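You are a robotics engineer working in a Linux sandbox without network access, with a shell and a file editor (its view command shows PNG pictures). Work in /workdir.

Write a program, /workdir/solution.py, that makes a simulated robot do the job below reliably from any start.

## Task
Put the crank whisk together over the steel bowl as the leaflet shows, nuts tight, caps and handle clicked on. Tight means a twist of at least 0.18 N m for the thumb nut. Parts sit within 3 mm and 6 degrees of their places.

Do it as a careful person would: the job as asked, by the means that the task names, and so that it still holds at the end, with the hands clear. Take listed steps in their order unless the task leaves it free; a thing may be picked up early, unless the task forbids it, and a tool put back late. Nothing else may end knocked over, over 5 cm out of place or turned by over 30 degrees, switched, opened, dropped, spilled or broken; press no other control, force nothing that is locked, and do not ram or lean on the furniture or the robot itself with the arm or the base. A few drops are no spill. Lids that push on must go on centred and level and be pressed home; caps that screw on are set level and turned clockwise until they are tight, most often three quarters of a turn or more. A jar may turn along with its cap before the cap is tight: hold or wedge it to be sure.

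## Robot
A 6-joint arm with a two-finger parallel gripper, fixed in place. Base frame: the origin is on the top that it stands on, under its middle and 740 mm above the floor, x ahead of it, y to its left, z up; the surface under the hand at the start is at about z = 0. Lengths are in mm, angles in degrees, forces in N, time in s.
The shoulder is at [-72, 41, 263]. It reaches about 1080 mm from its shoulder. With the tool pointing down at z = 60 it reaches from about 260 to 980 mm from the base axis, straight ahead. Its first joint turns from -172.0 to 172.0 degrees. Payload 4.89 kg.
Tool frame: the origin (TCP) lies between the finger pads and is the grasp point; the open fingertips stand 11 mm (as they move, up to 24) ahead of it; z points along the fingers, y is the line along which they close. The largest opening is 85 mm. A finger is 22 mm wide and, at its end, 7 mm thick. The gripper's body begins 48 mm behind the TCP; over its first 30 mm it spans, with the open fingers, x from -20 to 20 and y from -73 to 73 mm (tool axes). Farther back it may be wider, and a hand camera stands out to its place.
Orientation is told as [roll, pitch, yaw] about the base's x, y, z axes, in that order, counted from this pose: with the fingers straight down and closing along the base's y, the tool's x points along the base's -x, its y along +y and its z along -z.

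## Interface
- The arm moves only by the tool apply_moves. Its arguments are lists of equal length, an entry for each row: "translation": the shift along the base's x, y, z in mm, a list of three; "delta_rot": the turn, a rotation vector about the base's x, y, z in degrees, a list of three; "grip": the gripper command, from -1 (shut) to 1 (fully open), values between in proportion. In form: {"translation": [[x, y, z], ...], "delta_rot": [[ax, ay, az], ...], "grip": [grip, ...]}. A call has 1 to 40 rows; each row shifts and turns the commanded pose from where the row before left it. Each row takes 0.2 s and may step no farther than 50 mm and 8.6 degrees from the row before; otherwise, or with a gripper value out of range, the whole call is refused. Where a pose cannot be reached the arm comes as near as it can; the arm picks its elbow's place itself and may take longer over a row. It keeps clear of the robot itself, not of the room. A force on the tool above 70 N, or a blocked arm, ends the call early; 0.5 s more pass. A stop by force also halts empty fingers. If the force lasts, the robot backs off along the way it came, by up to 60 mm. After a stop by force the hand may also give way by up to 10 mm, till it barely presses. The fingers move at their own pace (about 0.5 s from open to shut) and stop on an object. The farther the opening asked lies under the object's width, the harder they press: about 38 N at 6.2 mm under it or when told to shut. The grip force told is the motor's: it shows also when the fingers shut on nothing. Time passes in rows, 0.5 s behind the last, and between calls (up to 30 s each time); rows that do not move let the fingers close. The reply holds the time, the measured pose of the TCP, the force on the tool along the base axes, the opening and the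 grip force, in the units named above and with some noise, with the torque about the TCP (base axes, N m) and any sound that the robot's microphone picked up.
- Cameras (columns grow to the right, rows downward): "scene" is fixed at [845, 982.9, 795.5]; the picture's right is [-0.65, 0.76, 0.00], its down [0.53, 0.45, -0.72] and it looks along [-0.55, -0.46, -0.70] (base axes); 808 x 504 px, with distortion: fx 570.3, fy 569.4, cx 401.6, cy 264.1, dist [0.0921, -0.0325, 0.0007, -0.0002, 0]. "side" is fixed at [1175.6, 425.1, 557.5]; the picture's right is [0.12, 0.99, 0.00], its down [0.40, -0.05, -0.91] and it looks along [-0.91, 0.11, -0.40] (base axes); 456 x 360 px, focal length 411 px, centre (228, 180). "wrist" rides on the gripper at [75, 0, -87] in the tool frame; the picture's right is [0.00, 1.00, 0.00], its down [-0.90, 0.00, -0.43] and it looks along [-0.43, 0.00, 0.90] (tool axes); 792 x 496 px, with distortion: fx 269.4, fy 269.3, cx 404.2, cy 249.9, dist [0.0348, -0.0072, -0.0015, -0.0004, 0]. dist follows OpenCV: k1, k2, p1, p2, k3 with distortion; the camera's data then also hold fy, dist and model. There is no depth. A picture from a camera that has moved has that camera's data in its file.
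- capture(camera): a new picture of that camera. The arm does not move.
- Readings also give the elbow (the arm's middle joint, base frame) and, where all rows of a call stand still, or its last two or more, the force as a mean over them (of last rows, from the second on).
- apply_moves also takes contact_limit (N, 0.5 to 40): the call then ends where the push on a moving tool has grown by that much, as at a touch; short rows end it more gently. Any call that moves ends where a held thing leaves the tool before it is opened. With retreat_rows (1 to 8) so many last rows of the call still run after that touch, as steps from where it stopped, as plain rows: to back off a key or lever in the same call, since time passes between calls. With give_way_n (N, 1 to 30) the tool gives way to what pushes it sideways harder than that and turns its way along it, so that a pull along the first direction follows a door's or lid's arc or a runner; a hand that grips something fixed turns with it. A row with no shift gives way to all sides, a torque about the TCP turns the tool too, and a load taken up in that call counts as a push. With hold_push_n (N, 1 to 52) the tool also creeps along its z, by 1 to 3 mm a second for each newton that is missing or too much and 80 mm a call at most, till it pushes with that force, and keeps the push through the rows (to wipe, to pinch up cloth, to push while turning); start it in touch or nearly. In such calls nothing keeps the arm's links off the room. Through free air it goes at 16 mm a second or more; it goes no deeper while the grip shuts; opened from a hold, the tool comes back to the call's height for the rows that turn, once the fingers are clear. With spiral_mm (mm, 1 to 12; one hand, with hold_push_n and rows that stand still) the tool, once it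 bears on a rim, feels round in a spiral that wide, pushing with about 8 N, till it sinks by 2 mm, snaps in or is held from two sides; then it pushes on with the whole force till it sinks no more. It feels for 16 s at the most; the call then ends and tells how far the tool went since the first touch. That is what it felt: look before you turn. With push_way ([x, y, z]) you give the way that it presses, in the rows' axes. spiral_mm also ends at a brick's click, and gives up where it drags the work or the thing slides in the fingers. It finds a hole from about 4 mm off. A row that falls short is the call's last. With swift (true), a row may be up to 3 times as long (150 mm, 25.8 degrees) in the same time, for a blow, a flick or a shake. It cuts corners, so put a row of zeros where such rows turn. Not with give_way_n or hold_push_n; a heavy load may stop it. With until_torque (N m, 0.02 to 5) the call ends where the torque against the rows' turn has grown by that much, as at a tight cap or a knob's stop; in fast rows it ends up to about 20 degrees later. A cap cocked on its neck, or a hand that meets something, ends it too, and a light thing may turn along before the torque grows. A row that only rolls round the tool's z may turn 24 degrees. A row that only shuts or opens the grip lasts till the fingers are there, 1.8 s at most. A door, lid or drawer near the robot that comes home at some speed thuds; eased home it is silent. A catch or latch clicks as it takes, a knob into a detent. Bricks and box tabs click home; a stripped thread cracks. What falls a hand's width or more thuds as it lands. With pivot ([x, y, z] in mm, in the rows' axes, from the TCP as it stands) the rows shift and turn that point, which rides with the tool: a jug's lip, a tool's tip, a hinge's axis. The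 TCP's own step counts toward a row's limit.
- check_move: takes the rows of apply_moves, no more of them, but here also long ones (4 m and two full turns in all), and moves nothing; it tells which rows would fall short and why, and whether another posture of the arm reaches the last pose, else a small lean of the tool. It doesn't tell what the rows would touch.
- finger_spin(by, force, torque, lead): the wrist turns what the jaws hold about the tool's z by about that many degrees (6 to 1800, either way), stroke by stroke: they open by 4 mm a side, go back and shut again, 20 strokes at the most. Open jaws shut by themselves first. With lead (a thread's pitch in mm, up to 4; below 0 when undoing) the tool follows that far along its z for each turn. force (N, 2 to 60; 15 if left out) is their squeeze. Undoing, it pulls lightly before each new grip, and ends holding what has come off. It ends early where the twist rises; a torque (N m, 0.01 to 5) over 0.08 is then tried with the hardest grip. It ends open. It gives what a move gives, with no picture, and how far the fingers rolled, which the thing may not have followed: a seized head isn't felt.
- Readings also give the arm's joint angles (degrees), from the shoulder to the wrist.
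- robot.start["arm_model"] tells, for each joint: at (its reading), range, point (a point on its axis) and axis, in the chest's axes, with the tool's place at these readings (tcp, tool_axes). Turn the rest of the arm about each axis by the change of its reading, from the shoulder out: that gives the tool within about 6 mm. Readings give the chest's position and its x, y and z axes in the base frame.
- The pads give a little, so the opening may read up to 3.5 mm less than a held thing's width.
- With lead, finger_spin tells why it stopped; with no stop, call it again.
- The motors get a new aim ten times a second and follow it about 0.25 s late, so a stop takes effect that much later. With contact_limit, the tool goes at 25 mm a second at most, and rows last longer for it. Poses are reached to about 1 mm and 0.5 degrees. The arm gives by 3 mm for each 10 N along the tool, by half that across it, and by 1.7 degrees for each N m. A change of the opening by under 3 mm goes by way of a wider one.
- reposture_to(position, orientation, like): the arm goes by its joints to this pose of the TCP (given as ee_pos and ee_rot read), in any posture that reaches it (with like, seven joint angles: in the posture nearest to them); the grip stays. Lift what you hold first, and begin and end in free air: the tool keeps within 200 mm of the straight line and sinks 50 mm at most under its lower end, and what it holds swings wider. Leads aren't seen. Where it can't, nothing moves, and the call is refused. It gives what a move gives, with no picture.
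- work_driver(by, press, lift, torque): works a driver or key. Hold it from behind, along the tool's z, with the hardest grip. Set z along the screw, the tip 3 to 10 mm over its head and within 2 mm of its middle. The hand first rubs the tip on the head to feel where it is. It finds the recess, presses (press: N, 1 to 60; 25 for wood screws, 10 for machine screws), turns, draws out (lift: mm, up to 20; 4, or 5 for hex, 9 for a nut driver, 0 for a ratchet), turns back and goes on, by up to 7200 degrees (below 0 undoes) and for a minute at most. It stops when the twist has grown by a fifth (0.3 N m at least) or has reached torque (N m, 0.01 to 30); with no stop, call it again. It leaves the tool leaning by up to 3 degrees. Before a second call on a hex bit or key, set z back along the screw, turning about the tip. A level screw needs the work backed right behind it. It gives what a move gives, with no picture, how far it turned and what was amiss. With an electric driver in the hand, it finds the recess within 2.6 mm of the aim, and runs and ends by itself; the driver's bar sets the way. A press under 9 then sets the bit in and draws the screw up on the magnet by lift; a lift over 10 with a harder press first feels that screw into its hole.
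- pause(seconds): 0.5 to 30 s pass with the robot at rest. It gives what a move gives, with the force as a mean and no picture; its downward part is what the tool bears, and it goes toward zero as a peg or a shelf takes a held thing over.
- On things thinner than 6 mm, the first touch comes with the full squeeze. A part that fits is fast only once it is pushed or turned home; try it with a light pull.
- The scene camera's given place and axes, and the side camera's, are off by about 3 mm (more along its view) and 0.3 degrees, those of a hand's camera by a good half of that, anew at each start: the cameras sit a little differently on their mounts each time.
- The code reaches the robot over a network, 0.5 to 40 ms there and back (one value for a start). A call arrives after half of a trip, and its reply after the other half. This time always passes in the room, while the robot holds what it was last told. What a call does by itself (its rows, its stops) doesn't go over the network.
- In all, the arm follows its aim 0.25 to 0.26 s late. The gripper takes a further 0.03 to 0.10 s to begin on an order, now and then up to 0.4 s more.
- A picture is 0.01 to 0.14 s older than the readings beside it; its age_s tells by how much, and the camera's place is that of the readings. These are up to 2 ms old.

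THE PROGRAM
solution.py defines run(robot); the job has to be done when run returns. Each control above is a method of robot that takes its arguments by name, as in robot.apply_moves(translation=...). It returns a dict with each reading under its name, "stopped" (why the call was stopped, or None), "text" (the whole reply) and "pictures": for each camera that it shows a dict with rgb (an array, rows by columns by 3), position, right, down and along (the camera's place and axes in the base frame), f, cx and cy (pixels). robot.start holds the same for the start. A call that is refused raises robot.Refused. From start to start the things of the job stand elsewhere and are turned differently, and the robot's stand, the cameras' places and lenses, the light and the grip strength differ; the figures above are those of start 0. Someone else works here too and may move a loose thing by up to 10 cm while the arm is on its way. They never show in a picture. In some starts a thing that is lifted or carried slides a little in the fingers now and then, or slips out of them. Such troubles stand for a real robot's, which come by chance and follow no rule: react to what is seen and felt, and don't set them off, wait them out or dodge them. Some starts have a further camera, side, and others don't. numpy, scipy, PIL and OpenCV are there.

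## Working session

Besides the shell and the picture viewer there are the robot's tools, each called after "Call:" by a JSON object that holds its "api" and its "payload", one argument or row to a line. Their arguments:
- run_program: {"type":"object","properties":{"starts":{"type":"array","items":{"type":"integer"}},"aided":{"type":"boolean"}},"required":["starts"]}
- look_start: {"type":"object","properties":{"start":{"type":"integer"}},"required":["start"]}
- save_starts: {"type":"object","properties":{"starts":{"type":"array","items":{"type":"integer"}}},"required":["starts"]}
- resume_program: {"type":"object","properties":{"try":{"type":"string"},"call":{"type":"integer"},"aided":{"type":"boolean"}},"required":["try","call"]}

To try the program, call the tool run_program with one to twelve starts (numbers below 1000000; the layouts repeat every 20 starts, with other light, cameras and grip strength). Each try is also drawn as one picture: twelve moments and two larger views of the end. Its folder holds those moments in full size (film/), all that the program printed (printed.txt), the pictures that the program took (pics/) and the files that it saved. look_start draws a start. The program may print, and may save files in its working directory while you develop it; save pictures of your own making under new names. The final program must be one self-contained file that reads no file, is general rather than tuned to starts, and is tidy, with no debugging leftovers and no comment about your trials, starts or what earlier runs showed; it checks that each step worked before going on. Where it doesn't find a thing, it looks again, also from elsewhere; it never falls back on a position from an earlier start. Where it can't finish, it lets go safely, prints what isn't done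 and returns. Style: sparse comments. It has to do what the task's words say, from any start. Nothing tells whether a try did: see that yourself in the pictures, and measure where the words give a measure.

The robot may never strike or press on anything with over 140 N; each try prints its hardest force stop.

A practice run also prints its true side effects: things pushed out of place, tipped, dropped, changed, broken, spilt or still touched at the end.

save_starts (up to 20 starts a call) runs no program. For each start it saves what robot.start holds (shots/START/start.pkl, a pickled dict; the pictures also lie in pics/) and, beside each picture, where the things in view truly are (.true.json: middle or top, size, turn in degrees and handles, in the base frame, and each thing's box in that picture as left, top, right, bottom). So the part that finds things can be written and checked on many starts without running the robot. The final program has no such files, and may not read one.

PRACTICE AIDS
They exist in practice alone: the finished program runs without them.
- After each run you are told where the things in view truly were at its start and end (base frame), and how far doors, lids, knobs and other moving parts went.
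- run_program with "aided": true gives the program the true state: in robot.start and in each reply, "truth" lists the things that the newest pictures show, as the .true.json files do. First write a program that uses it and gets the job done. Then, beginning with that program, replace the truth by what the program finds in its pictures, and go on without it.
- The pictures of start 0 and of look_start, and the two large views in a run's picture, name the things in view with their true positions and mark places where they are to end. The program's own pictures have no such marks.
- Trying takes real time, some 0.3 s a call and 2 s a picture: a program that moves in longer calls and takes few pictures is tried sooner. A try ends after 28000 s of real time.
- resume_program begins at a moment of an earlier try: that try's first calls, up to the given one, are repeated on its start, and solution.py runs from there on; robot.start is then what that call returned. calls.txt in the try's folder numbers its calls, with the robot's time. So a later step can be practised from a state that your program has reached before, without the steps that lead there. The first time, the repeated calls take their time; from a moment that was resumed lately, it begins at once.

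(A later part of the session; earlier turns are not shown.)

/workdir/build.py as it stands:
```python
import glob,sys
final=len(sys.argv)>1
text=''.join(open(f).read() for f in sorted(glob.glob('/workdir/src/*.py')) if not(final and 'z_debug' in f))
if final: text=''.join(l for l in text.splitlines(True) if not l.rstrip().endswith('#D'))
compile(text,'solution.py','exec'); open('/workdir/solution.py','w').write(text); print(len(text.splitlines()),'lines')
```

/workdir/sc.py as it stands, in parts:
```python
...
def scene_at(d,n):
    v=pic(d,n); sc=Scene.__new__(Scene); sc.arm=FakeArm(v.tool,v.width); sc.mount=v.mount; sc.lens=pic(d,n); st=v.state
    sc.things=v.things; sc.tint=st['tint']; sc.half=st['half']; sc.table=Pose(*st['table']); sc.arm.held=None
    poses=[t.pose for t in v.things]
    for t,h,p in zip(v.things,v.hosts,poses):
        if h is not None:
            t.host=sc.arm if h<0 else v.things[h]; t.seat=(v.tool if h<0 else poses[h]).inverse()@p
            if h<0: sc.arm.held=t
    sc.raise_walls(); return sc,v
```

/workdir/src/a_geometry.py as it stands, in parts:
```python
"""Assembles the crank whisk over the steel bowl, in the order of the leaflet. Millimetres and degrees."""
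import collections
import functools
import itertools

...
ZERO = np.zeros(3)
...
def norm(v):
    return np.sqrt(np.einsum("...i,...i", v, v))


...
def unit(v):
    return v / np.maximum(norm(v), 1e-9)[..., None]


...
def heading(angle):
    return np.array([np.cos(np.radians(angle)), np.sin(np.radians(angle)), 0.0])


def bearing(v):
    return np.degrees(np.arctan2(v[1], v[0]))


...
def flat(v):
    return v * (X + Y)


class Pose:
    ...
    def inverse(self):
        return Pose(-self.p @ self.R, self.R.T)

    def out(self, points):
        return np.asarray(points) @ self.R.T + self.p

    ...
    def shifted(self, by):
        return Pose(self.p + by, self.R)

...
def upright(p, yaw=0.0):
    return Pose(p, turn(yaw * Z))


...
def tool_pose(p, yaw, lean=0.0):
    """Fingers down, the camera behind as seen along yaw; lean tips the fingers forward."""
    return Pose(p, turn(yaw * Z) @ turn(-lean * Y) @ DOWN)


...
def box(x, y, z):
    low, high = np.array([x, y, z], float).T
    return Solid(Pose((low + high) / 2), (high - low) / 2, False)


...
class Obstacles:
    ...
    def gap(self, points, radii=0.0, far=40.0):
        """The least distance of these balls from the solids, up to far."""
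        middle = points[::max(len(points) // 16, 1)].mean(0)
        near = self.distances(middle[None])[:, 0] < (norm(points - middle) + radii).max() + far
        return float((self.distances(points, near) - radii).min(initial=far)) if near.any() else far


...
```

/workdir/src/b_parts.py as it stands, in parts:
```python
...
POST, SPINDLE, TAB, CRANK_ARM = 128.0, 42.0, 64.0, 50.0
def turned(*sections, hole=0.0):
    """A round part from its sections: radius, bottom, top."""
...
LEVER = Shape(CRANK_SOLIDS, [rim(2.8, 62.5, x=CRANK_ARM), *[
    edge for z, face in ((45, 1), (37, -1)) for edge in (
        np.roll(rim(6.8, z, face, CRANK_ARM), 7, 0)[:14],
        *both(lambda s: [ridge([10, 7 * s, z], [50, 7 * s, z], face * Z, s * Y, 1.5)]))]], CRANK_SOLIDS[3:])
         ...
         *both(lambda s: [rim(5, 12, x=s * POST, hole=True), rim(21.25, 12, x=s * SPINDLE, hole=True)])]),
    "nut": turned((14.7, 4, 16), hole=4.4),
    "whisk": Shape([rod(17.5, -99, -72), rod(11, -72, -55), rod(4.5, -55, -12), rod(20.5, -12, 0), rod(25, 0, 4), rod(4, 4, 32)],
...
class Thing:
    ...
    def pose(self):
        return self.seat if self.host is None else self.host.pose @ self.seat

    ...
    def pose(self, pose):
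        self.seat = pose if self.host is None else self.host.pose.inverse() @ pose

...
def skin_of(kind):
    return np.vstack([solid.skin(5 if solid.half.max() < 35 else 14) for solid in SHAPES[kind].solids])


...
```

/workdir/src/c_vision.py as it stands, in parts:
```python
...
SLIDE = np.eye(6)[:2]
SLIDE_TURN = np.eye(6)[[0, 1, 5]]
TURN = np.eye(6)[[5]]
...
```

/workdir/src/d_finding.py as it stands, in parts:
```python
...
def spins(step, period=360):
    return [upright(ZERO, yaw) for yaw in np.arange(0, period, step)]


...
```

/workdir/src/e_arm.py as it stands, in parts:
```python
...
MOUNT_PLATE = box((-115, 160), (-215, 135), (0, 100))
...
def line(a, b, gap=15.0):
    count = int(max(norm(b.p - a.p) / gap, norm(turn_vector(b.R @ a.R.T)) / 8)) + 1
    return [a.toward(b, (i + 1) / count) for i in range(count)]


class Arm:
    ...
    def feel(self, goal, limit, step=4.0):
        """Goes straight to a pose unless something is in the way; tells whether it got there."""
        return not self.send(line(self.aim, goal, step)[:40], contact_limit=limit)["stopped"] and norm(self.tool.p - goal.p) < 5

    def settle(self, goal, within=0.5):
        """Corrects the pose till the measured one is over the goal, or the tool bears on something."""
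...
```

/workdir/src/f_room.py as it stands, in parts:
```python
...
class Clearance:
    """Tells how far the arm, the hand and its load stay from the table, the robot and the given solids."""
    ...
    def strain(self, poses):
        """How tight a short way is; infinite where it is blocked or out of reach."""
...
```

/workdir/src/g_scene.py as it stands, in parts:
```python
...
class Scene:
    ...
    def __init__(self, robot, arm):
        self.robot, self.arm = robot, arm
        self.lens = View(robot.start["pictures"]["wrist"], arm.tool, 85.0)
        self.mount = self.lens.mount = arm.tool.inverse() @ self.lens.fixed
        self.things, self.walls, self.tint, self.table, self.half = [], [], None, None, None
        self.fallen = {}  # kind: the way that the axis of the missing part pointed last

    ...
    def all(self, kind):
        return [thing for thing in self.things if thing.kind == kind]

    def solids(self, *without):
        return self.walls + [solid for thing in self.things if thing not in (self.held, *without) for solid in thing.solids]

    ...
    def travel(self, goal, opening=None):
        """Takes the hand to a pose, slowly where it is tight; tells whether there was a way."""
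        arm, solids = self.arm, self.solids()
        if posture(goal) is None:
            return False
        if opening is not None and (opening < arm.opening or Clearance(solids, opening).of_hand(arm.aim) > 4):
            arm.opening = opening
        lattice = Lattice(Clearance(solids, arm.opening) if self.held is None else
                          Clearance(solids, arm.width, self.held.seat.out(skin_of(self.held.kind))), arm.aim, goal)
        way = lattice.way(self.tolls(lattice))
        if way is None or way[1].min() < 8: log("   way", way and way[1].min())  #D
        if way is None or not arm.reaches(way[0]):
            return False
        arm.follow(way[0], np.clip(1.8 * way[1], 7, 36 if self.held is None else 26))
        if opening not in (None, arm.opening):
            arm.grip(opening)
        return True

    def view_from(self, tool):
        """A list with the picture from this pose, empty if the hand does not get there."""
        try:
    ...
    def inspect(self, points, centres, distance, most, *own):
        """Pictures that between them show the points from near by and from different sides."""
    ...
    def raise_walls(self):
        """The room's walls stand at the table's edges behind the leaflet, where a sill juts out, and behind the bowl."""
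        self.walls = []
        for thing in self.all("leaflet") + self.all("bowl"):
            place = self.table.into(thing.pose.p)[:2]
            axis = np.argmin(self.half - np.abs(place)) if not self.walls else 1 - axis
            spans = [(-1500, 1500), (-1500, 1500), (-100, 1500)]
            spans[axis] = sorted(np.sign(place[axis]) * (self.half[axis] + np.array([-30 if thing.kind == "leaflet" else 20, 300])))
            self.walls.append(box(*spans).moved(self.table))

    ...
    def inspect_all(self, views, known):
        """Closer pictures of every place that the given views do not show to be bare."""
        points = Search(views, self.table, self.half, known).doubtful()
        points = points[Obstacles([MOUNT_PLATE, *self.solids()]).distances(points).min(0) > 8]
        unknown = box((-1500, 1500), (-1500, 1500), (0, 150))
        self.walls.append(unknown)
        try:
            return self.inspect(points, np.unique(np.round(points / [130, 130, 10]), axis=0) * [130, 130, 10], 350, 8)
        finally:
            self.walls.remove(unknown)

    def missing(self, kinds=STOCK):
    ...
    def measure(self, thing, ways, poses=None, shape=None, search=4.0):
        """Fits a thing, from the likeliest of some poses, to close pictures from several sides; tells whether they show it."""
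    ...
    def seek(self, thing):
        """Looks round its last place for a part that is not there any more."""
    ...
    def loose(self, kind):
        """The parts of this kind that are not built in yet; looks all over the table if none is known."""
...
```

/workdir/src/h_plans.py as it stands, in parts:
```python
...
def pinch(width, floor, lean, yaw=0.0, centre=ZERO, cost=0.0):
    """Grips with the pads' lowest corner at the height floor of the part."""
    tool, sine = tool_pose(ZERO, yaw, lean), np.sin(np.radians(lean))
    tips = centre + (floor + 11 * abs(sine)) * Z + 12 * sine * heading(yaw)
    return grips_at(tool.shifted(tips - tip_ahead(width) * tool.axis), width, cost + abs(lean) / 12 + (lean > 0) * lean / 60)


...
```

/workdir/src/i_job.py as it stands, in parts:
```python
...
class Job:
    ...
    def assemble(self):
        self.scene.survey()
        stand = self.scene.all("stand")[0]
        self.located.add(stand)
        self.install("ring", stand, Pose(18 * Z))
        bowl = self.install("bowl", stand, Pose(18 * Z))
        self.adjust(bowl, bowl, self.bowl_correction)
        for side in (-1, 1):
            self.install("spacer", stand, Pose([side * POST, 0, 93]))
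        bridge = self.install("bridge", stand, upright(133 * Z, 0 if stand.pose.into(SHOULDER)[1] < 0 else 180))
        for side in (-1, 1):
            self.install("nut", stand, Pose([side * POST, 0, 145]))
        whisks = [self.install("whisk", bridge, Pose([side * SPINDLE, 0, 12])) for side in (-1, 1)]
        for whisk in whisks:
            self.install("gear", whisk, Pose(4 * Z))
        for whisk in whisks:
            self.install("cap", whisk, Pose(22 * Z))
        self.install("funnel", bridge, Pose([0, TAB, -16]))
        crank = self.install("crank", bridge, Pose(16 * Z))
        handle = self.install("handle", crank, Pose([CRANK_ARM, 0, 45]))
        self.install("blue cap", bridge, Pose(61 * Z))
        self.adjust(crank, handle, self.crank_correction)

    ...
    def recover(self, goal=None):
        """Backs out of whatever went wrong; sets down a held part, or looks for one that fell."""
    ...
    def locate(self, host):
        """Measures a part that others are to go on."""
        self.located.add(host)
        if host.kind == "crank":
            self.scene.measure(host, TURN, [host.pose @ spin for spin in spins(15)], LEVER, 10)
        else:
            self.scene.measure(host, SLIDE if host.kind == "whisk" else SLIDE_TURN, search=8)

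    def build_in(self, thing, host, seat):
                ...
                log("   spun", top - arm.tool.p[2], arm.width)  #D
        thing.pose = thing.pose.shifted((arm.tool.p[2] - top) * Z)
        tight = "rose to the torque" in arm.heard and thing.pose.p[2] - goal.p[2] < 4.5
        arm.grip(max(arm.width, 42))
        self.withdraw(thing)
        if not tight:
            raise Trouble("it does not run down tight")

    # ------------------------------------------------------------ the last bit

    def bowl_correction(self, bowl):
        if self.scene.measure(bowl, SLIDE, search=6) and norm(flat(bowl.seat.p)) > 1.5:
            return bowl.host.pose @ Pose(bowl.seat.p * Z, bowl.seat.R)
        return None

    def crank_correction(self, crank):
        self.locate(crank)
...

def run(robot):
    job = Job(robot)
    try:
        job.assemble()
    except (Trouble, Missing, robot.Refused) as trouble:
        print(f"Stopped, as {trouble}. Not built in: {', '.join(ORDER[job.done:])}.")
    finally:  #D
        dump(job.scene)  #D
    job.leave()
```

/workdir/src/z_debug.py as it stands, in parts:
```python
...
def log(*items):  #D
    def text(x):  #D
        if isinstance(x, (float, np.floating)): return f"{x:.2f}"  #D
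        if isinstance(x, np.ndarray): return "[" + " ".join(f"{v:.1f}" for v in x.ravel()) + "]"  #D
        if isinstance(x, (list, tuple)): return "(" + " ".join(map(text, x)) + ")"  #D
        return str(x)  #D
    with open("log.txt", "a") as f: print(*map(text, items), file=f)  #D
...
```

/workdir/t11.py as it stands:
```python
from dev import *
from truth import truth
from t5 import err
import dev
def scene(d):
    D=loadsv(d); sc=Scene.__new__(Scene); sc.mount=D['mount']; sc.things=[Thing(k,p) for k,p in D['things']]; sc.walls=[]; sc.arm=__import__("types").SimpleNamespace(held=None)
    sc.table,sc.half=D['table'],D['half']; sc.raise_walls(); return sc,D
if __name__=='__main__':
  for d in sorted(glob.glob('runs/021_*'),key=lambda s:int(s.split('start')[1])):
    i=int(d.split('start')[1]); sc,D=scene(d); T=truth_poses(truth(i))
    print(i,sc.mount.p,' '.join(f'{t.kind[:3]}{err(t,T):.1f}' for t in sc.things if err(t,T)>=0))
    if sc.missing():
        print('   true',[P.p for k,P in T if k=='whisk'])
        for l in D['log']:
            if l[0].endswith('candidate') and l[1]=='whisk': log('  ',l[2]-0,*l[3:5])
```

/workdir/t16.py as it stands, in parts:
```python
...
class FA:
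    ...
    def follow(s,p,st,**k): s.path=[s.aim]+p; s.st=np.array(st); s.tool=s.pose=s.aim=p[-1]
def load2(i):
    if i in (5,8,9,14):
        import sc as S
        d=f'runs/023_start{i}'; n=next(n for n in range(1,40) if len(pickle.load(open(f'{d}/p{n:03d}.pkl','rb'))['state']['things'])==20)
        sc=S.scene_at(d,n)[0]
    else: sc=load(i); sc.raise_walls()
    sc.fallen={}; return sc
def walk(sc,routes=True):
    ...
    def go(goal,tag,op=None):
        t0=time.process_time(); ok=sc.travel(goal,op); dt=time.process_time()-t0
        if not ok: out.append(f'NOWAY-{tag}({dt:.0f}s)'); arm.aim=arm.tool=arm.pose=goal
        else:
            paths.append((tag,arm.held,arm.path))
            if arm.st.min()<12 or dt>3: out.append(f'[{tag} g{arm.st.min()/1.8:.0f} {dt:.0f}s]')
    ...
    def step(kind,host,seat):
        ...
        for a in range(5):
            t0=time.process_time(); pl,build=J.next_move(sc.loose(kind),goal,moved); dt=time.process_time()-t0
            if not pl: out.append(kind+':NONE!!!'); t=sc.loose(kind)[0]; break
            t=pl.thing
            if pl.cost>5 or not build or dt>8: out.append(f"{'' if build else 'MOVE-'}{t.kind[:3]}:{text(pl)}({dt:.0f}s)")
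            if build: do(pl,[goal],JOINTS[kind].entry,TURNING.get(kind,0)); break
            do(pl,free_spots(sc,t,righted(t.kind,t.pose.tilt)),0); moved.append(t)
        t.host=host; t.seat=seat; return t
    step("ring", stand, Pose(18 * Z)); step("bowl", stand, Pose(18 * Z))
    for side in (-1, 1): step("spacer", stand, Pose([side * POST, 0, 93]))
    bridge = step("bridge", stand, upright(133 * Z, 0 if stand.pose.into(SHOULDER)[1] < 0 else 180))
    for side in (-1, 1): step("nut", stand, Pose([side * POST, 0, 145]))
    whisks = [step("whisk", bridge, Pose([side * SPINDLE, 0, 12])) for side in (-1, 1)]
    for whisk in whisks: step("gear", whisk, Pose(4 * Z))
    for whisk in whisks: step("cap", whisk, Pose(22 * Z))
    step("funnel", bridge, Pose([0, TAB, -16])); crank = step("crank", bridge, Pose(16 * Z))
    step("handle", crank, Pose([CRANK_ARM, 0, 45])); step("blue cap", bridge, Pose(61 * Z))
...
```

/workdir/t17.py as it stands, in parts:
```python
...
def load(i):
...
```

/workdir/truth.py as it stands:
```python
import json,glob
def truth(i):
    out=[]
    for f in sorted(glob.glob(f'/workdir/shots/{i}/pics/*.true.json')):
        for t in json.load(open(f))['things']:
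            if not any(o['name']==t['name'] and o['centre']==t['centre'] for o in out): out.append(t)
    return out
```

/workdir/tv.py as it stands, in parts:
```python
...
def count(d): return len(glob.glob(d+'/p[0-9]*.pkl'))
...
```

```bash
cd /workdir && python3 - <<'EOF'
import re
def sub(f,a,b,n=1):
    s=open(f).read(); assert s.count(a)>=1,(f,a); open(f,'w').write(s.replace(a,b) if n==0 else s.replace(a,b,n))
sub('src/b_parts.py','"nut": turned((14.7, 4, 16), hole=4.4)','"nut": turned((9, 0, 4), (14.7, 4, 16), hole=4.4)')
sub('src/g_scene.py','''np.array([-30 if thing.kind == "leaflet" else 20, 300])))''','''np.array([-self.caution - 30 * (thing.kind == "leaflet"), 300])))''')
sub('src/g_scene.py','''        self.fallen = {}  #''','''        self.caution = 0.0  # how far to keep off the walls
        self.fallen = {}  #''')
sub('src/g_scene.py','''        arm.follow(way[0], np.clip(1.8 * way[1], 7, 36 if self.held is None else 26))
''','''        try:
            arm.follow(way[0], np.clip(1.8 * way[1], 7, 36 if self.held is None else 26))
        finally:
            if self.walls and "on something outside" in (arm.reply["stopped"] or ""):
                self.caution += 25
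                self.raise_walls()
''')
sub('src/g_scene.py','''        self.walls.append(unknown)
        try:
            return self.inspect(points, np.unique(np.round(points / [130, 130, 10]), axis=0) * [130, 130, 10], 350, 8)
        finally:
            self.walls.remove(unknown)
''','''        self.unknown = [box((-1500, 1500), (-1500, 1500), (0, 150))]
        try:
            return self.inspect(points, np.unique(np.round(points / [130, 130, 10]), axis=0) * [130, 130, 10], 350, 8)
        finally:
            self.unknown = []
''')
sub('src/g_scene.py','''        unknown = box((-1500, 1500), (-1500, 1500), (0, 150))
''','')
sub('src/g_scene.py','self.things, self.walls, self.tint, self.table, self.half = [], [], None, None, None','self.things, self.walls, self.unknown = [], [], []\n        self.tint, self.table, self.half = None, None, None')
sub('src/g_scene.py','return self.walls + [solid for thing','return self.walls + self.unknown + [solid for thing')
s=open('src/h_plans.py').read()
s+='''

def nut_room(scene, stand_pose):
    """How much room the arm has for turning the nuts of a stand at this pose."""
    clearance = Clearance(scene.walls, 42)
    return min(max(min(clearance.gap(tool_pose(stand_pose.out([side * POST, 0, z]), yaw + swing)) for z in (173, 225) for swing in (-90, 0, 90))
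                   for yaw in range(0, 360, 45)) for side in (-1, 1))


def way_to_drag(scene, stand, home):
    """A grip on a stud and a pose near home to pull the stand to, if its nuts cannot be turned where it is."""
    room, best = nut_room(scene, stand.pose), None
    if room > 4:
        return None
    around, clearance = Obstacles([MOUNT_PLATE, *scene.solids(stand)]), Clearance(scene.solids(stand), 26)
    for side, angle, reach in itertools.product((-1, 1), range(-90, 91, 30), (25, 42)):
        lead, trail = stand.pose.out(side * np.array([POST * X + reach * heading(angle), -0.6 * POST * X]))
        goal = upright(lead - POST * unit(lead - trail), bearing(side * (lead - trail)))
        if norm(goal.p - home.p) > 45 or min(around.gap(pose.out(skin_of("stand"))) for pose in line(stand.pose, goal)) < 4:
            continue
        gain = min(nut_room(scene, goal), 20) - reach / 10 - abs(angle) / 30
        for lean, yaw in itertools.product((0, 15, -15, 30, -30), range(0, 360, 45)) if gain > room else ():
            grip = pinch(8, 118, lean, yaw, side * POST * X)[0]
            ends = [pose @ grip.tool for pose in (stand.pose, goal)]
            worth = gain - grip.cost - clearance.strain([ends[0].shifted(-50 * ends[0].axis), *ends, ends[1].shifted(-50 * ends[1].axis)])
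            if worth > room:
                room, best = worth, (grip._replace(tool=ends[0]), goal)
    return best
'''
open('src/h_plans.py','w').write(s)
sub('src/i_job.py','''        stand = self.scene.all("stand")[0]
        self.located.add(stand)
''','''        stand = self.make_room()
        self.located.add(stand)
''')
sub('src/i_job.py','''        """Measures a part that others are to go on."""
        self.located.add(host)
        if host.kind == "crank":
            self.scene.measure(host, TURN, [host.pose @ spin for spin in spins(15)], LEVER, 10)
        else:
            self.scene.measure(host, SLIDE if host.kind == "whisk" else SLIDE_TURN, search=8)
''','''        """Measures a part that others are to go on; tells whether it was seen."""
        self.located.add(host)
        if host.kind == "crank":
            return self.scene.measure(host, TURN, [host.pose @ spin for spin in spins(15)], LEVER, 10)
        if host.kind == "stand":
            return self.scene.measure(host, SLIDE_TURN, [host.pose @ upright(ZERO, yaw) for yaw in (0, -3, 3, -6, 6)], search=16)
        return self.scene.measure(host, SLIDE if host.kind == "whisk" else SLIDE_TURN, search=8)
''')
s=open('src/i_job.py').read()
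a=s.index('    # ------------------------------------------------------------ the last bit'); b=s.index('def run(robot)')
s=s[:a]+'''    # ------------------------------------------------------------ moving things a little

    def nudge(self, thing, grip, goal, force, rise=0.0):
        """Takes hold of a part where the grip's tool is and slides it to the goal; returns the pose at which the hand let go."""
        arm, tool = self.arm, grip.tool
        try:
            if self.scene.travel(tool.shifted(-50 * tool.axis), grip.opening):
                self.safe = arm.aim
                if arm.feel(tool, 10):
                    arm.settle(tool)
                    arm.grip(0)
                    grasp = thing.pose.inverse() @ arm.tool
                    way = [pose @ grasp for pose in line(thing.pose, goal)]
                    self.safe = way[-1].shifted(-50 * way[-1].axis)
                    arm.follow([pose.shifted(rise * Z) for pose in way], 2, contact_limit=force)
                    arm.settle(way[-1], 0.4)
                    thing.pose, tool = goal, arm.tool
        finally:
            if self.safe is not None:
                self.safe = arm.aim.shifted(-50 * arm.aim.axis)
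                arm.grip(grip.opening)
                self.recover()
        return tool

    def make_room(self):
        """Pulls the stand forward where it is too near the robot for the nuts to be turned; returns it."""
        scene, home = self.scene, self.scene.all("stand")[0].pose
        for attempt in range(3):
            stand = scene.loose("stand")[0]
            drag = way_to_drag(scene, stand, home)
            if drag is None:
                break
            log("  drag", drag[0].tool.p, drag[0].tool.axis, drag[1].p - stand.pose.p, drag[1].yaw - stand.pose.yaw)  #D
            with contextlib.suppress(*self.mishaps):
                self.nudge(stand, *drag, 25)
            if not self.locate(stand):
                scene.seek(stand)
        return scene.loose("stand")[0]

    def bowl_correction(self, bowl):
        if self.scene.measure(bowl, SLIDE, search=6) and norm(flat(bowl.seat.p)) > 1.5:
            return bowl.host.pose @ Pose(bowl.seat.p * Z, bowl.seat.R)
        return None

    def crank_correction(self, crank):
        self.locate(crank)
        return crank.host.pose @ Pose(crank.seat.p) if abs(crank.seat.yaw) > 2.5 else None

    def adjust(self, thing, handle, correction):
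        """Takes hold again where the hand let go and moves a built-in part to the pose that correction asks for, if any."""
        for attempt in range(3):
            goal, grip = correction(thing), self.holds[handle]
            log("  adjust", thing.kind, thing.seat.p, thing.seat.yaw)  #D
            if goal is None:
                return
            with contextlib.suppress(*self.mishaps):
                tool = self.nudge(thing, grip._replace(tool=handle.host.pose @ grip.tool), goal, 10, float(thing is handle))
                self.holds[handle] = grip._replace(tool=handle.host.pose.inverse() @ tool)


'''+s[b:]
s=s.replace('''                    self.safe = way[-1].shifted(-50 * way[-1].axis)
''','')
open('src/i_job.py','w').write(s)
sub('src/a_geometry.py','import collections\n','import collections\nimport contextlib\n')
sub('sc.py','sc.raise_walls(); return','sc.caution=0; sc.unknown=[]; sc.fallen={}; sc.raise_walls(); return')
sub('t16.py','else: sc=load(i); sc.raise_walls()','else: sc=load(i); sc.caution=0; sc.unknown=[]; sc.raise_walls()')
sub('t16.py','''    step("ring", stand''','''    dr=way_to_drag(sc,stand,stand.pose)
    if dr: out.append(f'DRAG{(dr[1].p-stand.pose.p).round()}'); go(dr[0].tool.shifted(-50*dr[0].tool.axis),'drag',26); stand.pose=dr[1]
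    step("ring", stand''')
EOF
cat > t34.py <<'EOF'
from t16 import *
for i in (0,1,2,4,5,6,7,8,9,10,11,12,13,14):
    sc=load2(i); st=sc.all('stand')[0]; t0=time.process_time(); d=way_to_drag(sc,st,st.pose)
    print(i,round(nut_room(sc,st.pose),1),d and (d[0].tool.p,d[0].tool.axis,d[1].p-st.pose.p,d[1].yaw-st.pose.yaw,nut_room(sc,d[1])),round(time.process_time()-t0,1))
EOF
python3 t34.py
```

```text
Traceback (most recent call last):
  File "/workdir/t34.py", line 3, in <module>
    sc=load2(i); st=sc.all('stand')[0]; t0=time.process_time(); d=way_to_drag(sc,st,st.pose)
  File "/workdir/t16.py", line 13, in load2
    else: sc=load(i); sc.caution=0; sc.unknown=[]; sc.raise_walls()
             ~~~~^^^
  File "/workdir/t17.py", line 7, in load
    sc,D=scene(f'runs/021_start{i}' if i else 'runs/020_start0'); sc.things=[Thing(k,p) for k,p in pickle.load(open(f'/tmp/th{i}.pkl','rb'))]; return sc
         ~~~~~^^^^^^^^^^^^^^^^^^^^^^^^^^^^^^^^^^^^^^^^^^^^^^^^^^
  File "/workdir/t11.py", line 7, in scene
    sc.table,sc.half=D['table'],D['half']; sc.raise_walls(); return sc,D
                                           ~~~~~~~~~~~~~~^^
  File "/workdir/src/g_scene.py", line 139, in raise_walls
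    spans[axis] = sorted(np.sign(place[axis]) * (self.half[axis] + np.array([-self.caution - 30 * (thing.kind == "leaflet"), 300])))
                                                                              ^^^^^^^^^^^^
AttributeError: 'Scene' object has no attribute 'caution'
```

```bash
cd /workdir && sed -i 's/sc.raise_walls(); return sc,D/sc.caution=0; sc.unknown=[]; sc.raise_walls(); return sc,D/' t11.py && python3 t34.py
```

```text
0 32.0 None 0.4
1 32.0 None 0.4
2 32.0 None 0.4
4 32.0 None 0.5
5 32.0 None 0.4
6 21.7 None 0.5
7 32.0 None 0.5
8 32.0 None 0.5
9 32.0 None 0.5
10 -24.1 (array([490.04, 124.79, 142.26]), array([ 0.,  0., -1.]), array([42.  ,  0.35,  0.  ]), np.float64(0.0), 32.0) 6.9
11 32.0 None 0.3
12 31.7 None 0.4
13 32.0 None 0.3
14 31.6 None 0.3
```

```bash
cd /workdir && python3 build.py && python3 -c "import solution"
```

```text
2113 lines
```

Call:
{"api": "run_program", "payload": {
  "starts": [10,0,1,2,7,11,13,16,17,18],
  "aided": true
}}

```text
start 10: the program ran to its end; ended at 1177 s after 612 calls; force stops 0; side effects: none; picture: runs/025_start10/film.png
truly, at the start (base frame, mm): whisk stand middle [362.0, 124.0, 79.0], turned 0.0 degrees; bowl ring middle [353.0, -62.0, 6.0], turned -117.0 degrees; footed steel bowl middle [-27.0, 273.0, 52.0], turned -71.0 degrees; gear bridge middle [383.0, 290.0, 37.0], turned 180.0 degrees; spacer middle [791.0, 114.0, 20.0], turned 121.0 degrees; wire whisk middle [804.0, 214.0, 22.0], turned -85.0 degrees; small gear middle [872.0, 161.0, 9.0], turned -65.0 degrees; spacer middle [576.0, 194.0, 20.0], turned -97.0 degrees; wire whisk middle [709.0, 7.0, 22.0], turned 150.0 degrees; small gear middle [761.0, -152.0, 9.0], turned 164.0 degrees; crank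 gear middle [780.0, 432.0, 32.0], turned -22.0 degrees; sugar funnel middle [785.0, 305.0, 116.0], turned 0.0 degrees; thumb nut middle [534.0, -26.0, 8.0], turned 153.0 degrees; spindle cap middle [464.0, -2.0, 7.0], turned -142.0 degrees; thumb nut middle [471.0, -87.0, 8.0], turned -96.0 degrees; spindle cap middle [897.0, 47.0, 7.0], turned 57.0 degrees
truly, at the end (base frame, mm): whisk stand middle [368.0, 125.0, 79.0], turned 1.0 degrees; bowl ring middle [369.0, 124.0, 24.0], turned -74.0 degrees; footed steel bowl middle [368.0, 124.0, 70.0], turned -161.0 degrees; gear bridge middle [367.0, 152.0, 170.0], turned 1.0 degrees; spacer middle [496.0, 127.0, 113.0], turned 121.0 degrees; wire whisk middle [804.0, 214.0, 22.0], turned -85.0 degrees; small gear middle [872.0, 161.0, 9.0], turned -65.0 degrees; spacer middle [241.0, 122.0, 113.0], turned -47.0 degrees; wire whisk middle [709.0, 7.0, 22.0], turned 150.0 degrees; small gear middle [761.0, -152.0, 9.0], turned 164.0 degrees; crank gear middle [780.0, 432.0, 32.0], turned -22.0 degrees; sugar funnel middle [785.0, 305.0, 116.0], turned 0.0 degrees; thumb nut middle [496.0, 128.0, 153.0], turned 135.0 degrees; spindle cap middle [464.0, -2.0, 7.0], turned -142.0 degrees; thumb nut middle [594.0, -171.0, 8.0], turned -94.0 degrees; spindle cap middle [897.0, 47.0, 7.0], turned 57.0 degrees
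Stopped, as the nut could not be built in: no way to take it. Not built in: nut, whisk, whisk, gear, gear, cap, cap, funnel, crank, handle, blue cap.

start 0: the program ran to its end; ended at 1525 s after 621 calls; force stops 0; side effects: none; picture: runs/025_start0/film.png
truly, at the start (base frame, mm): whisk stand middle [121.0, 401.0, 79.0], turned 154.0 degrees; bowl ring middle [-64.0, 214.0, 6.0], turned 73.0 degrees; footed steel bowl middle [-244.0, 371.0, 52.0], turned 45.0 degrees; gear bridge middle [-39.0, 614.0, 37.0], turned -137.0 degrees; spacer middle [373.0, 611.0, 20.0], turned -81.0 degrees; wire whisk middle [290.0, 931.0, 64.0], turned 105.0 degrees; small gear middle [468.0, 806.0, 9.0], turned -117.0 degrees; spacer middle [229.0, 706.0, 20.0], turned -165.0 degrees; wire whisk middle [279.0, 566.0, 22.0], turned -30.0 degrees; small gear middle [225.0, 968.0, 9.0], turned 141.0 degrees; crank gear middle [123.0, 908.0, 32.0], turned 35.0 degrees; sugar funnel middle [233.0, 877.0, 116.0], turned 45.0 degrees; thumb nut middle [427.0, 398.0, 8.0], turned 140.0 degrees; spindle cap middle [267.0, 761.0, 7.0], turned -104.0 degrees; thumb nut middle [198.0, 609.0, 8.0], turned 144.0 degrees; spindle cap middle [272.0, 629.0, 7.0], turned 9.0 degrees
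truly, at the end (base frame, mm): whisk stand middle [120.0, 400.0, 79.0], turned 154.0 degrees; bowl ring middle [119.0, 400.0, 24.0], turned 95.0 degrees; footed steel bowl middle [119.0, 401.0, 70.0], turned -48.0 degrees; gear bridge middle [132.0, 425.0, 169.0], turned -26.0 degrees; spacer middle [234.0, 342.0, 113.0], turned -106.0 degrees; wire whisk middle [158.0, 382.0, 111.0], turned -167.0 degrees; small gear middle [82.0, 420.0, 158.0], turned -29.0 degrees; spacer middle [5.0, 457.0, 113.0], turned -146.0 degrees; wire whisk middle [82.0, 420.0, 111.0], turned -85.0 degrees; small gear middle [158.0, 382.0, 158.0], turned 3.0 degrees; crank gear middle [-223.0, 367.0, 32.0], turned -53.0 degrees; sugar funnel middle [482.0, 540.0, 32.0], turned 12.0 degrees; thumb nut middle [234.0, 343.0, 153.0], turned 135.0 degrees; spindle cap middle [148.0, 490.0, 8.0], turned 133.0 degrees; thumb nut middle [5.0, 457.0, 153.0], turned 177.0 degrees; spindle cap middle [82.0, 420.0, 175.0], turned 88.0 degrees
Stopped, as the cap is not to be found. Not built in: cap, funnel, crank, handle, blue cap.

start 1: the program ran to its end; ended at 1462 s after 653 calls; force stops 0; side effects: none; picture: runs/025_start1/film.png
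truly, at the start (base frame, mm): whisk stand middle [381.0, 290.0, 79.0], turned 4.0 degrees; bowl ring middle [129.0, 258.0, 6.0], turned -16.0 degrees; footed steel bowl middle [-3.0, 488.0, 52.0], turned -82.0 degrees; gear bridge middle [406.0, 442.0, 37.0], turned 0.0 degrees; spacer middle [650.0, 277.0, 20.0], turned 160.0 degrees; wire whisk middle [801.0, 324.0, 22.0], turned -142.0 degrees; small gear middle [839.0, 535.0, 9.0], turned -117.0 degrees; spacer middle [657.0, 331.0, 20.0], turned -90.0 degrees; wire whisk middle [798.0, 219.0, 22.0], turned -115.0 degrees; small gear middle [588.0, 288.0, 9.0], turned 159.0 degrees; crank gear middle [767.0, 193.0, 32.0], turned 47.0 degrees; sugar funnel middle [785.0, 455.0, 116.0], turned 0.0 degrees; thumb nut middle [715.0, 542.0, 8.0], turned 179.0 degrees; spindle cap middle [592.0, 197.0, 7.0], turned -68.0 degrees; thumb nut middle [610.0, 376.0, 8.0], turned -114.0 degrees; spindle cap middle [874.0, 329.0, 7.0], turned 29.0 degrees
truly, at the end (base frame, mm): whisk stand middle [381.0, 289.0, 79.0], turned 4.0 degrees; bowl ring middle [380.0, 289.0, 24.0], turned -11.0 degrees; footed steel bowl middle [381.0, 289.0, 70.0], turned -148.0 degrees; gear bridge middle [380.0, 317.0, 169.0], turned 4.0 degrees; spacer middle [253.0, 281.0, 113.0], turned -171.0 degrees; wire whisk middle [340.0, 287.0, 111.0], turned -140.0 degrees; small gear middle [423.0, 293.0, 158.0], turned 128.0 degrees; spacer middle [508.0, 298.0, 113.0], turned -169.0 degrees; wire whisk middle [423.0, 293.0, 111.0], turned 176.0 degrees; small gear middle [340.0, 287.0, 158.0], turned 43.0 degrees; crank gear middle [396.0, 291.0, 181.0], turned 4.0 degrees; sugar funnel middle [377.0, 353.0, 148.0], turned 70.0 degrees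; thumb nut middle [253.0, 281.0, 153.0], turned -83.0 degrees; spindle cap middle [340.0, 287.0, 175.0], turned -44.0 degrees; thumb nut middle [508.0, 298.0, 153.0], turned 160.0 degrees; spindle cap middle [423.0, 293.0, 175.0], turned 23.0 degrees

start 2: the program ran to its end; ended at 1709 s after 747 calls; force stops 0; side effects: none; picture: runs/025_start2/film.png
truly, at the start (base frame, mm): whisk stand middle [383.0, -97.0, 79.0], turned 58.0 degrees; bowl ring middle [213.0, 101.0, 6.0], turned -71.0 degrees; footed steel bowl middle [381.0, 300.0, 52.0], turned 44.0 degrees; gear bridge middle [592.0, 49.0, 37.0], turned -43.0 degrees; spacer middle [648.0, -159.0, 20.0], turned -173.0 degrees; wire whisk middle [597.0, -169.0, 22.0], turned 148.0 degrees; small gear middle [944.0, -116.0, 9.0], turned 112.0 degrees; spacer middle [667.0, -432.0, 20.0], turned -135.0 degrees; wire whisk middle [850.0, -284.0, 26.0], turned 9.0 degrees; small gear middle [750.0, -463.0, 9.0], turned 92.0 degrees; crank gear middle [656.0, -264.0, 32.0], turned -14.0 degrees; sugar funnel middle [865.0, -236.0, 116.0], turned -40.0 degrees; thumb nut middle [675.0, -516.0, 8.0], turned -35.0 degrees; spindle cap middle [701.0, -399.0, 7.0], turned 125.0 degrees; thumb nut middle [921.0, -403.0, 8.0], turned -130.0 degrees; spindle cap middle [415.0, -418.0, 7.0], turned -74.0 degrees
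truly, at the end (base frame, mm): whisk stand middle [382.0, -96.0, 79.0], turned 58.0 degrees; bowl ring middle [382.0, -97.0, 24.0], turned -127.0 degrees; footed steel bowl middle [382.0, -97.0, 70.0], turned -58.0 degrees; gear bridge middle [405.0, -111.0, 169.0], turned -122.0 degrees; spacer middle [449.0, 13.0, 113.0], turned -145.0 degrees; wire whisk middle [405.0, -60.0, 111.0], turned -54.0 degrees; small gear middle [359.0, -131.0, 158.0], turned 16.0 degrees; spacer middle [314.0, -205.0, 113.0], turned 107.0 degrees; wire whisk middle [359.0, -131.0, 111.0], turned -176.0 degrees; small gear middle [405.0, -60.0, 158.0], turned 173.0 degrees; crank gear middle [374.0, -109.0, 181.0], turned -121.0 degrees; sugar funnel middle [436.0, -131.0, 148.0], turned -37.0 degrees; thumb nut middle [314.0, -204.0, 153.0], turned -70.0 degrees; spindle cap middle [405.0, -60.0, 175.0], turned -98.0 degrees; thumb nut middle [450.0, 13.0, 153.0], turned -153.0 degrees; spindle cap middle [359.0, -131.0, 175.0], turned -111.0 degrees

start 7: the program ran to its end; ended at 1546 s after 643 calls; force stops 0; side effects: none; picture: runs/025_start7/film.png
truly, at the start (base frame, mm): whisk stand middle [475.0, -142.0, 79.0], turned -45.0 degrees; bowl ring middle [221.0, -21.0, 6.0], turned -70.0 degrees; footed steel bowl middle [334.0, 196.0, 52.0], turned -44.0 degrees; gear bridge middle [579.0, -11.0, 37.0], turned -51.0 degrees; spacer middle [830.0, -159.0, 20.0], turned 58.0 degrees; wire whisk middle [982.0, -312.0, 22.0], turned 41.0 degrees; small gear middle [556.0, -602.0, 9.0], turned -154.0 degrees; spacer middle [782.0, -504.0, 20.0], turned 29.0 degrees; wire whisk middle [906.0, -243.0, 25.0], turned 160.0 degrees; small gear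 middle [554.0, -397.0, 9.0], turned 113.0 degrees; crank gear middle [705.0, -274.0, 32.0], turned -45.0 degrees; sugar funnel middle [859.0, -302.0, 116.0], turned -46.0 degrees; thumb nut middle [698.0, -435.0, 8.0], turned -171.0 degrees; spindle cap middle [672.0, -626.0, 7.0], turned 71.0 degrees; thumb nut middle [472.0, -306.0, 8.0], turned 31.0 degrees; spindle cap middle [799.0, -364.0, 7.0], turned 179.0 degrees
truly, at the end (base frame, mm): whisk stand middle [475.0, -142.0, 79.0], turned -45.0 degrees; bowl ring middle [474.0, -143.0, 24.0], turned -99.0 degrees; footed steel bowl middle [473.0, -142.0, 70.0], turned -85.0 degrees; gear bridge middle [495.0, -123.0, 169.0], turned -45.0 degrees; spacer middle [384.0, -52.0, 113.0], turned 178.0 degrees; wire whisk middle [505.0, -173.0, 111.0], turned 138.0 degrees; small gear middle [445.0, -114.0, 158.0], turned -123.0 degrees; spacer middle [565.0, -233.0, 113.0], turned 35.0 degrees; wire whisk middle [446.0, -114.0, 111.0], turned 57.0 degrees; small gear middle [505.0, -173.0, 158.0], turned 124.0 degrees; crank gear middle [764.0, -233.0, 20.0], turned -49.0 degrees; sugar funnel middle [521.0, -98.0, 148.0], turned 19.0 degrees; thumb nut middle [566.0, -232.0, 153.0], turned 171.0 degrees; spindle cap middle [446.0, -114.0, 175.0], turned 91.0 degrees; thumb nut middle [384.0, -52.0, 153.0], turned -83.0 degrees; spindle cap middle [505.0, -173.0, 175.0], turned 89.0 degrees
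Stopped, as the crank is not to be found. Not built in: crank, handle, blue cap.

start 11: the program ran to its end; ended at 1332 s after 578 calls; force stops 0; side effects: none; picture: runs/025_start11/film.png
truly, at the start (base frame, mm): whisk stand middle [295.0, -345.0, 79.0], turned -90.0 degrees; bowl ring middle [248.0, -65.0, 6.0], turned -66.0 degrees; footed steel bowl middle [450.0, 30.0, 52.0], turned 91.0 degrees; gear bridge middle [444.0, -294.0, 37.0], turned -92.0 degrees; spacer middle [335.0, -605.0, 20.0], turned 98.0 degrees; wire whisk middle [187.0, -521.0, 22.0], turned 29.0 degrees; small gear middle [17.0, -647.0, 9.0], turned 17.0 degrees; spacer middle [284.0, -877.0, 20.0], turned 76.0 degrees; wire whisk middle [373.0, -775.0, 22.0], turned -66.0 degrees; small gear middle [192.0, -640.0, 9.0], turned -151.0 degrees; crank gear middle [376.0, -691.0, 32.0], turned 111.0 degrees; sugar funnel middle [480.0, -716.0, 116.0], turned -93.0 degrees; thumb nut middle [182.0, -263.0, 8.0], turned -124.0 degrees; spindle cap middle [145.0, -628.0, 7.0], turned 49.0 degrees; thumb nut middle [256.0, -696.0, 8.0], turned -68.0 degrees; spindle cap middle [346.0, -547.0, 7.0], turned -180.0 degrees
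truly, at the end (base frame, mm): whisk stand middle [295.0, -344.0, 79.0], turned -90.0 degrees; bowl ring middle [297.0, -345.0, 24.0], turned -179.0 degrees; footed steel bowl middle [298.0, -345.0, 70.0], turned 13.0 degrees; gear bridge middle [322.0, -344.0, 169.0], turned -90.0 degrees; spacer middle [295.0, -472.0, 113.0], turned 87.0 degrees; wire whisk middle [295.0, -302.0, 111.0], turned 93.0 degrees; small gear middle [295.0, -302.0, 158.0], turned 19.0 degrees; spacer middle [294.0, -216.0, 113.0], turned 86.0 degrees; wire whisk middle [294.0, -387.0, 111.0], turned 69.0 degrees; small gear middle [294.0, -387.0, 158.0], turned 139.0 degrees; crank gear middle [294.0, -359.0, 181.0], turned -90.0 degrees; sugar funnel middle [358.0, -344.0, 148.0], turned -33.0 degrees; thumb nut middle [294.0, -216.0, 153.0], turned 156.0 degrees; spindle cap middle [295.0, -302.0, 175.0], turned 59.0 degrees; thumb nut middle [295.0, -472.0, 153.0], turned -91.0 degrees; spindle cap middle [294.0, -387.0, 175.0], turned -150.0 degrees

start 13: the program ran to its end; ended at 1862 s after 920 calls; force stops 0; side effects: none; picture: runs/025_start13/film.png
truly, at the start (base frame, mm): whisk stand middle [176.0, 599.0, 79.0], turned -6.0 degrees; bowl ring middle [115.0, 777.0, 6.0], turned -67.0 degrees; footed steel bowl middle [445.0, 836.0, 52.0], turned -89.0 degrees; gear bridge middle [455.0, 562.0, 37.0], turned -84.0 degrees; spacer middle [486.0, 367.0, 20.0], turned 172.0 degrees; wire whisk middle [570.0, 257.0, 22.0], turned 111.0 degrees; small gear middle [192.0, 83.0, 9.0], turned 170.0 degrees; spacer middle [262.0, 123.0, 20.0], turned -172.0 degrees; wire whisk middle [364.0, 21.0, 22.0], turned -93.0 degrees; small gear middle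 [121.0, 321.0, 9.0], turned 88.0 degrees; crank gear middle [273.0, 430.0, 32.0], turned 87.0 degrees; sugar funnel middle [466.0, 115.0, 116.0], turned -87.0 degrees; thumb nut middle [227.0, 262.0, 8.0], turned 85.0 degrees; spindle cap middle [316.0, 177.0, 7.0], turned -139.0 degrees; thumb nut middle [542.0, 199.0, 8.0], turned 88.0 degrees; spindle cap middle [167.0, 237.0, 7.0], turned 47.0 degrees
truly, at the end (base frame, mm): whisk stand middle [176.0, 598.0, 79.0], turned -6.0 degrees; bowl ring middle [177.0, 599.0, 24.0], turned -87.0 degrees; footed steel bowl middle [176.0, 599.0, 70.0], turned -135.0 degrees; gear bridge middle [179.0, 626.0, 169.0], turned -6.0 degrees; spacer middle [303.0, 585.0, 113.0], turned -74.0 degrees; wire whisk middle [219.0, 596.0, 111.0], turned -44.0 degrees; small gear middle [219.0, 596.0, 158.0], turned -168.0 degrees; spacer middle [49.0, 612.0, 113.0], turned -169.0 degrees; wire whisk middle [134.0, 604.0, 111.0], turned 23.0 degrees; small gear middle [134.0, 604.0, 158.0], turned 12.0 degrees; crank gear middle [191.0, 597.0, 181.0], turned -6.0 degrees; sugar funnel middle [182.0, 663.0, 148.0], turned -13.0 degrees; thumb nut middle [49.0, 611.0, 153.0], turned -165.0 degrees; spindle cap middle [134.0, 604.0, 175.0], turned -135.0 degrees; thumb nut middle [304.0, 585.0, 153.0], turned 163.0 degrees; spindle cap middle [219.0, 596.0, 175.0], turned 20.0 degrees

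start 16: the program ran to its end; ended at 1286 s after 746 calls; force stops 0; side effects: none; picture: runs/025_start16/film.png
truly, at the start (base frame, mm): whisk stand middle [3.0, 405.0, 79.0], turned 46.0 degrees; bowl ring middle [-175.0, 185.0, 6.0], turned 15.0 degrees; footed steel bowl middle [-432.0, 329.0, 52.0], turned -36.0 degrees; gear bridge middle [-140.0, 478.0, 37.0], turned 48.0 degrees; spacer middle [419.0, 521.0, 20.0], turned 138.0 degrees; wire whisk middle [98.0, 656.0, 62.0], turned -160.0 degrees; small gear middle [227.0, 477.0, 9.0], turned -139.0 degrees; spacer middle [353.0, 509.0, 20.0], turned -35.0 degrees; wire whisk middle [307.0, 772.0, 22.0], turned 134.0 degrees; small gear middle [138.0, 931.0, 9.0], turned 81.0 degrees; crank gear middle [28.0, 855.0, 32.0], turned 138.0 degrees; sugar funnel middle [163.0, 806.0, 116.0], turned 45.0 degrees; thumb nut middle [270.0, 447.0, 8.0], turned -14.0 degrees; spindle cap middle [319.0, 600.0, 7.0], turned -173.0 degrees; thumb nut middle [171.0, 357.0, 8.0], turned 13.0 degrees; spindle cap middle [412.0, 657.0, 7.0], turned -80.0 degrees
truly, at the end (base frame, mm): whisk stand middle [3.0, 405.0, 79.0], turned 46.0 degrees; bowl ring middle [4.0, 406.0, 24.0], turned -94.0 degrees; footed steel bowl middle [4.0, 405.0, 70.0], turned -96.0 degrees; gear bridge middle [-17.0, 425.0, 170.0], turned 46.0 degrees; spacer middle [-86.0, 313.0, 113.0], turned -171.0 degrees; wire whisk middle [98.0, 656.0, 62.0], turned -160.0 degrees; small gear middle [227.0, 477.0, 9.0], turned -139.0 degrees; spacer middle [92.0, 497.0, 113.0], turned -14.0 degrees; wire whisk middle [307.0, 772.0, 22.0], turned 134.0 degrees; small gear middle [138.0, 931.0, 9.0], turned 81.0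 degrees; crank gear middle [28.0, 855.0, 32.0], turned 138.0 degrees; sugar funnel middle [163.0, 806.0, 116.0], turned 45.0 degrees; thumb nut middle [359.0, 385.0, 8.0], turned 23.0 degrees; spindle cap middle [319.0, 600.0, 7.0], turned -173.0 degrees; thumb nut middle [527.0, 507.0, 8.0], turned -121.0 degrees; spindle cap middle [412.0, 657.0, 7.0], turned -80.0 degrees
Stopped, as the nut could not be built in: no way to take it. Not built in: nut, nut, whisk, whisk, gear, gear, cap, cap, funnel, crank, handle, blue cap.

start 17: the program ran to its end; ended at 1385 s after 609 calls; force stops 0; side effects: none; picture: runs/025_start17/film.png
truly, at the start (base frame, mm): whisk stand middle [427.0, 236.0, 79.0], turned 1.0 degrees; bowl ring middle [158.0, 190.0, 6.0], turned -16.0 degrees; footed steel bowl middle [89.0, 396.0, 52.0], turned -8.0 degrees; gear bridge middle [433.0, 424.0, 37.0], turned 0.0 degrees; spacer middle [629.0, -9.0, 20.0], turned -95.0 degrees; wire whisk middle [809.0, 342.0, 26.0], turned 133.0 degrees; small gear middle [827.0, -57.0, 9.0], turned -98.0 degrees; spacer middle [930.0, 368.0, 20.0], turned 125.0 degrees; wire whisk middle [683.0, -62.0, 23.0], turned 123.0 degrees; small gear middle [663.0, 148.0, 9.0], turned 103.0 degrees; crank gear middle [828.0, 152.0, 32.0], turned -134.0 degrees; sugar funnel middle [822.0, 412.0, 116.0], turned 1.0 degrees; thumb nut middle [743.0, 215.0, 8.0], turned 156.0 degrees; spindle cap middle [698.0, -2.0, 7.0], turned 103.0 degrees; thumb nut middle [678.0, 294.0, 8.0], turned 106.0 degrees; spindle cap middle [842.0, 321.0, 7.0], turned -180.0 degrees
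truly, at the end (base frame, mm): whisk stand middle [426.0, 235.0, 79.0], turned 1.0 degrees; bowl ring middle [427.0, 236.0, 24.0], turned -76.0 degrees; footed steel bowl middle [427.0, 235.0, 70.0], turned -55.0 degrees; gear bridge middle [425.0, 263.0, 170.0], turned 1.0 degrees; spacer middle [298.0, 231.0, 113.0], turned -35.0 degrees; wire whisk middle [468.0, 236.0, 111.0], turned 12.0 degrees; small gear middle [384.0, 234.0, 158.0], turned -99.0 degrees; spacer middle [554.0, 238.0, 113.0], turned -35.0 degrees; wire whisk middle [384.0, 234.0, 111.0], turned 141.0 degrees; small gear middle [468.0, 236.0, 158.0], turned 136.0 degrees; crank gear middle [440.0, 236.0, 181.0], turned 3.0 degrees; sugar funnel middle [424.0, 299.0, 149.0], turned 62.0 degrees; thumb nut middle [298.0, 232.0, 153.0], turned 120.0 degrees; spindle cap middle [384.0, 234.0, 175.0], turned 174.0 degrees; thumb nut middle [554.0, 238.0, 153.0], turned 32.0 degrees; spindle cap middle [468.0, 236.0, 175.0], turned 101.0 degrees

start 18: the program ran to its end; ended at 1344 s after 582 calls; force stops 0; side effects: none; picture: runs/025_start18/film.png
truly, at the start (base frame, mm): whisk stand middle [455.0, 60.0, 79.0], turned 70.0 degrees; bowl ring middle [163.0, 252.0, 6.0], turned 14.0 degrees; footed steel bowl middle [70.0, 500.0, 52.0], turned -32.0 degrees; gear bridge middle [412.0, 410.0, 37.0], turned 2.0 degrees; spacer middle [506.0, 286.0, 20.0], turned -18.0 degrees; wire whisk middle [863.0, 191.0, 22.0], turned -8.0 degrees; small gear middle [908.0, 164.0, 9.0], turned -126.0 degrees; spacer middle [962.0, 238.0, 20.0], turned -164.0 degrees; wire whisk middle [826.0, 233.0, 22.0], turned 175.0 degrees; small gear middle [660.0, 146.0, 9.0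], turned -101.0 degrees; crank gear middle [731.0, 12.0, 32.0], turned -106.0 degrees; sugar funnel middle [854.0, 415.0, 116.0], turned 3.0 degrees; thumb nut middle [901.0, 253.0, 8.0], turned 150.0 degrees; spindle cap middle [776.0, 246.0, 7.0], turned 135.0 degrees; thumb nut middle [836.0, 78.0, 8.0], turned 8.0 degrees; spindle cap middle [549.0, 267.0, 7.0], turned 171.0 degrees
truly, at the end (base frame, mm): whisk stand middle [453.0, 60.0, 79.0], turned 70.0 degrees; bowl ring middle [454.0, 62.0, 24.0], turned -38.0 degrees; footed steel bowl middle [454.0, 60.0, 70.0], turned -107.0 degrees; gear bridge middle [479.0, 51.0, 170.0], turned -110.0 degrees; spacer middle [409.0, -60.0, 113.0], turned -148.0 degrees; wire whisk middle [468.0, 99.0, 111.0], turned -73.0 degrees; small gear middle [468.0, 99.0, 158.0], turned -67.0 degrees; spacer middle [498.0, 180.0, 113.0], turned -131.0 degrees; wire whisk middle [439.0, 20.0, 111.0], turned 150.0 degrees; small gear middle [439.0, 20.0, 158.0], turned -102.0 degrees; crank gear middle [449.0, 46.0, 181.0], turned -108.0 degrees; sugar funnel middle [514.0, 38.0, 149.0], turned -36.0 degrees; thumb nut middle [497.0, 181.0, 153.0], turned 115.0 degrees; spindle cap middle [468.0, 99.0, 175.0], turned 174.0 degrees; thumb nut middle [410.0, -60.0, 153.0], turned -97.0 degrees; spindle cap middle [439.0, 20.0, 175.0], turned -59.0 degrees
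```

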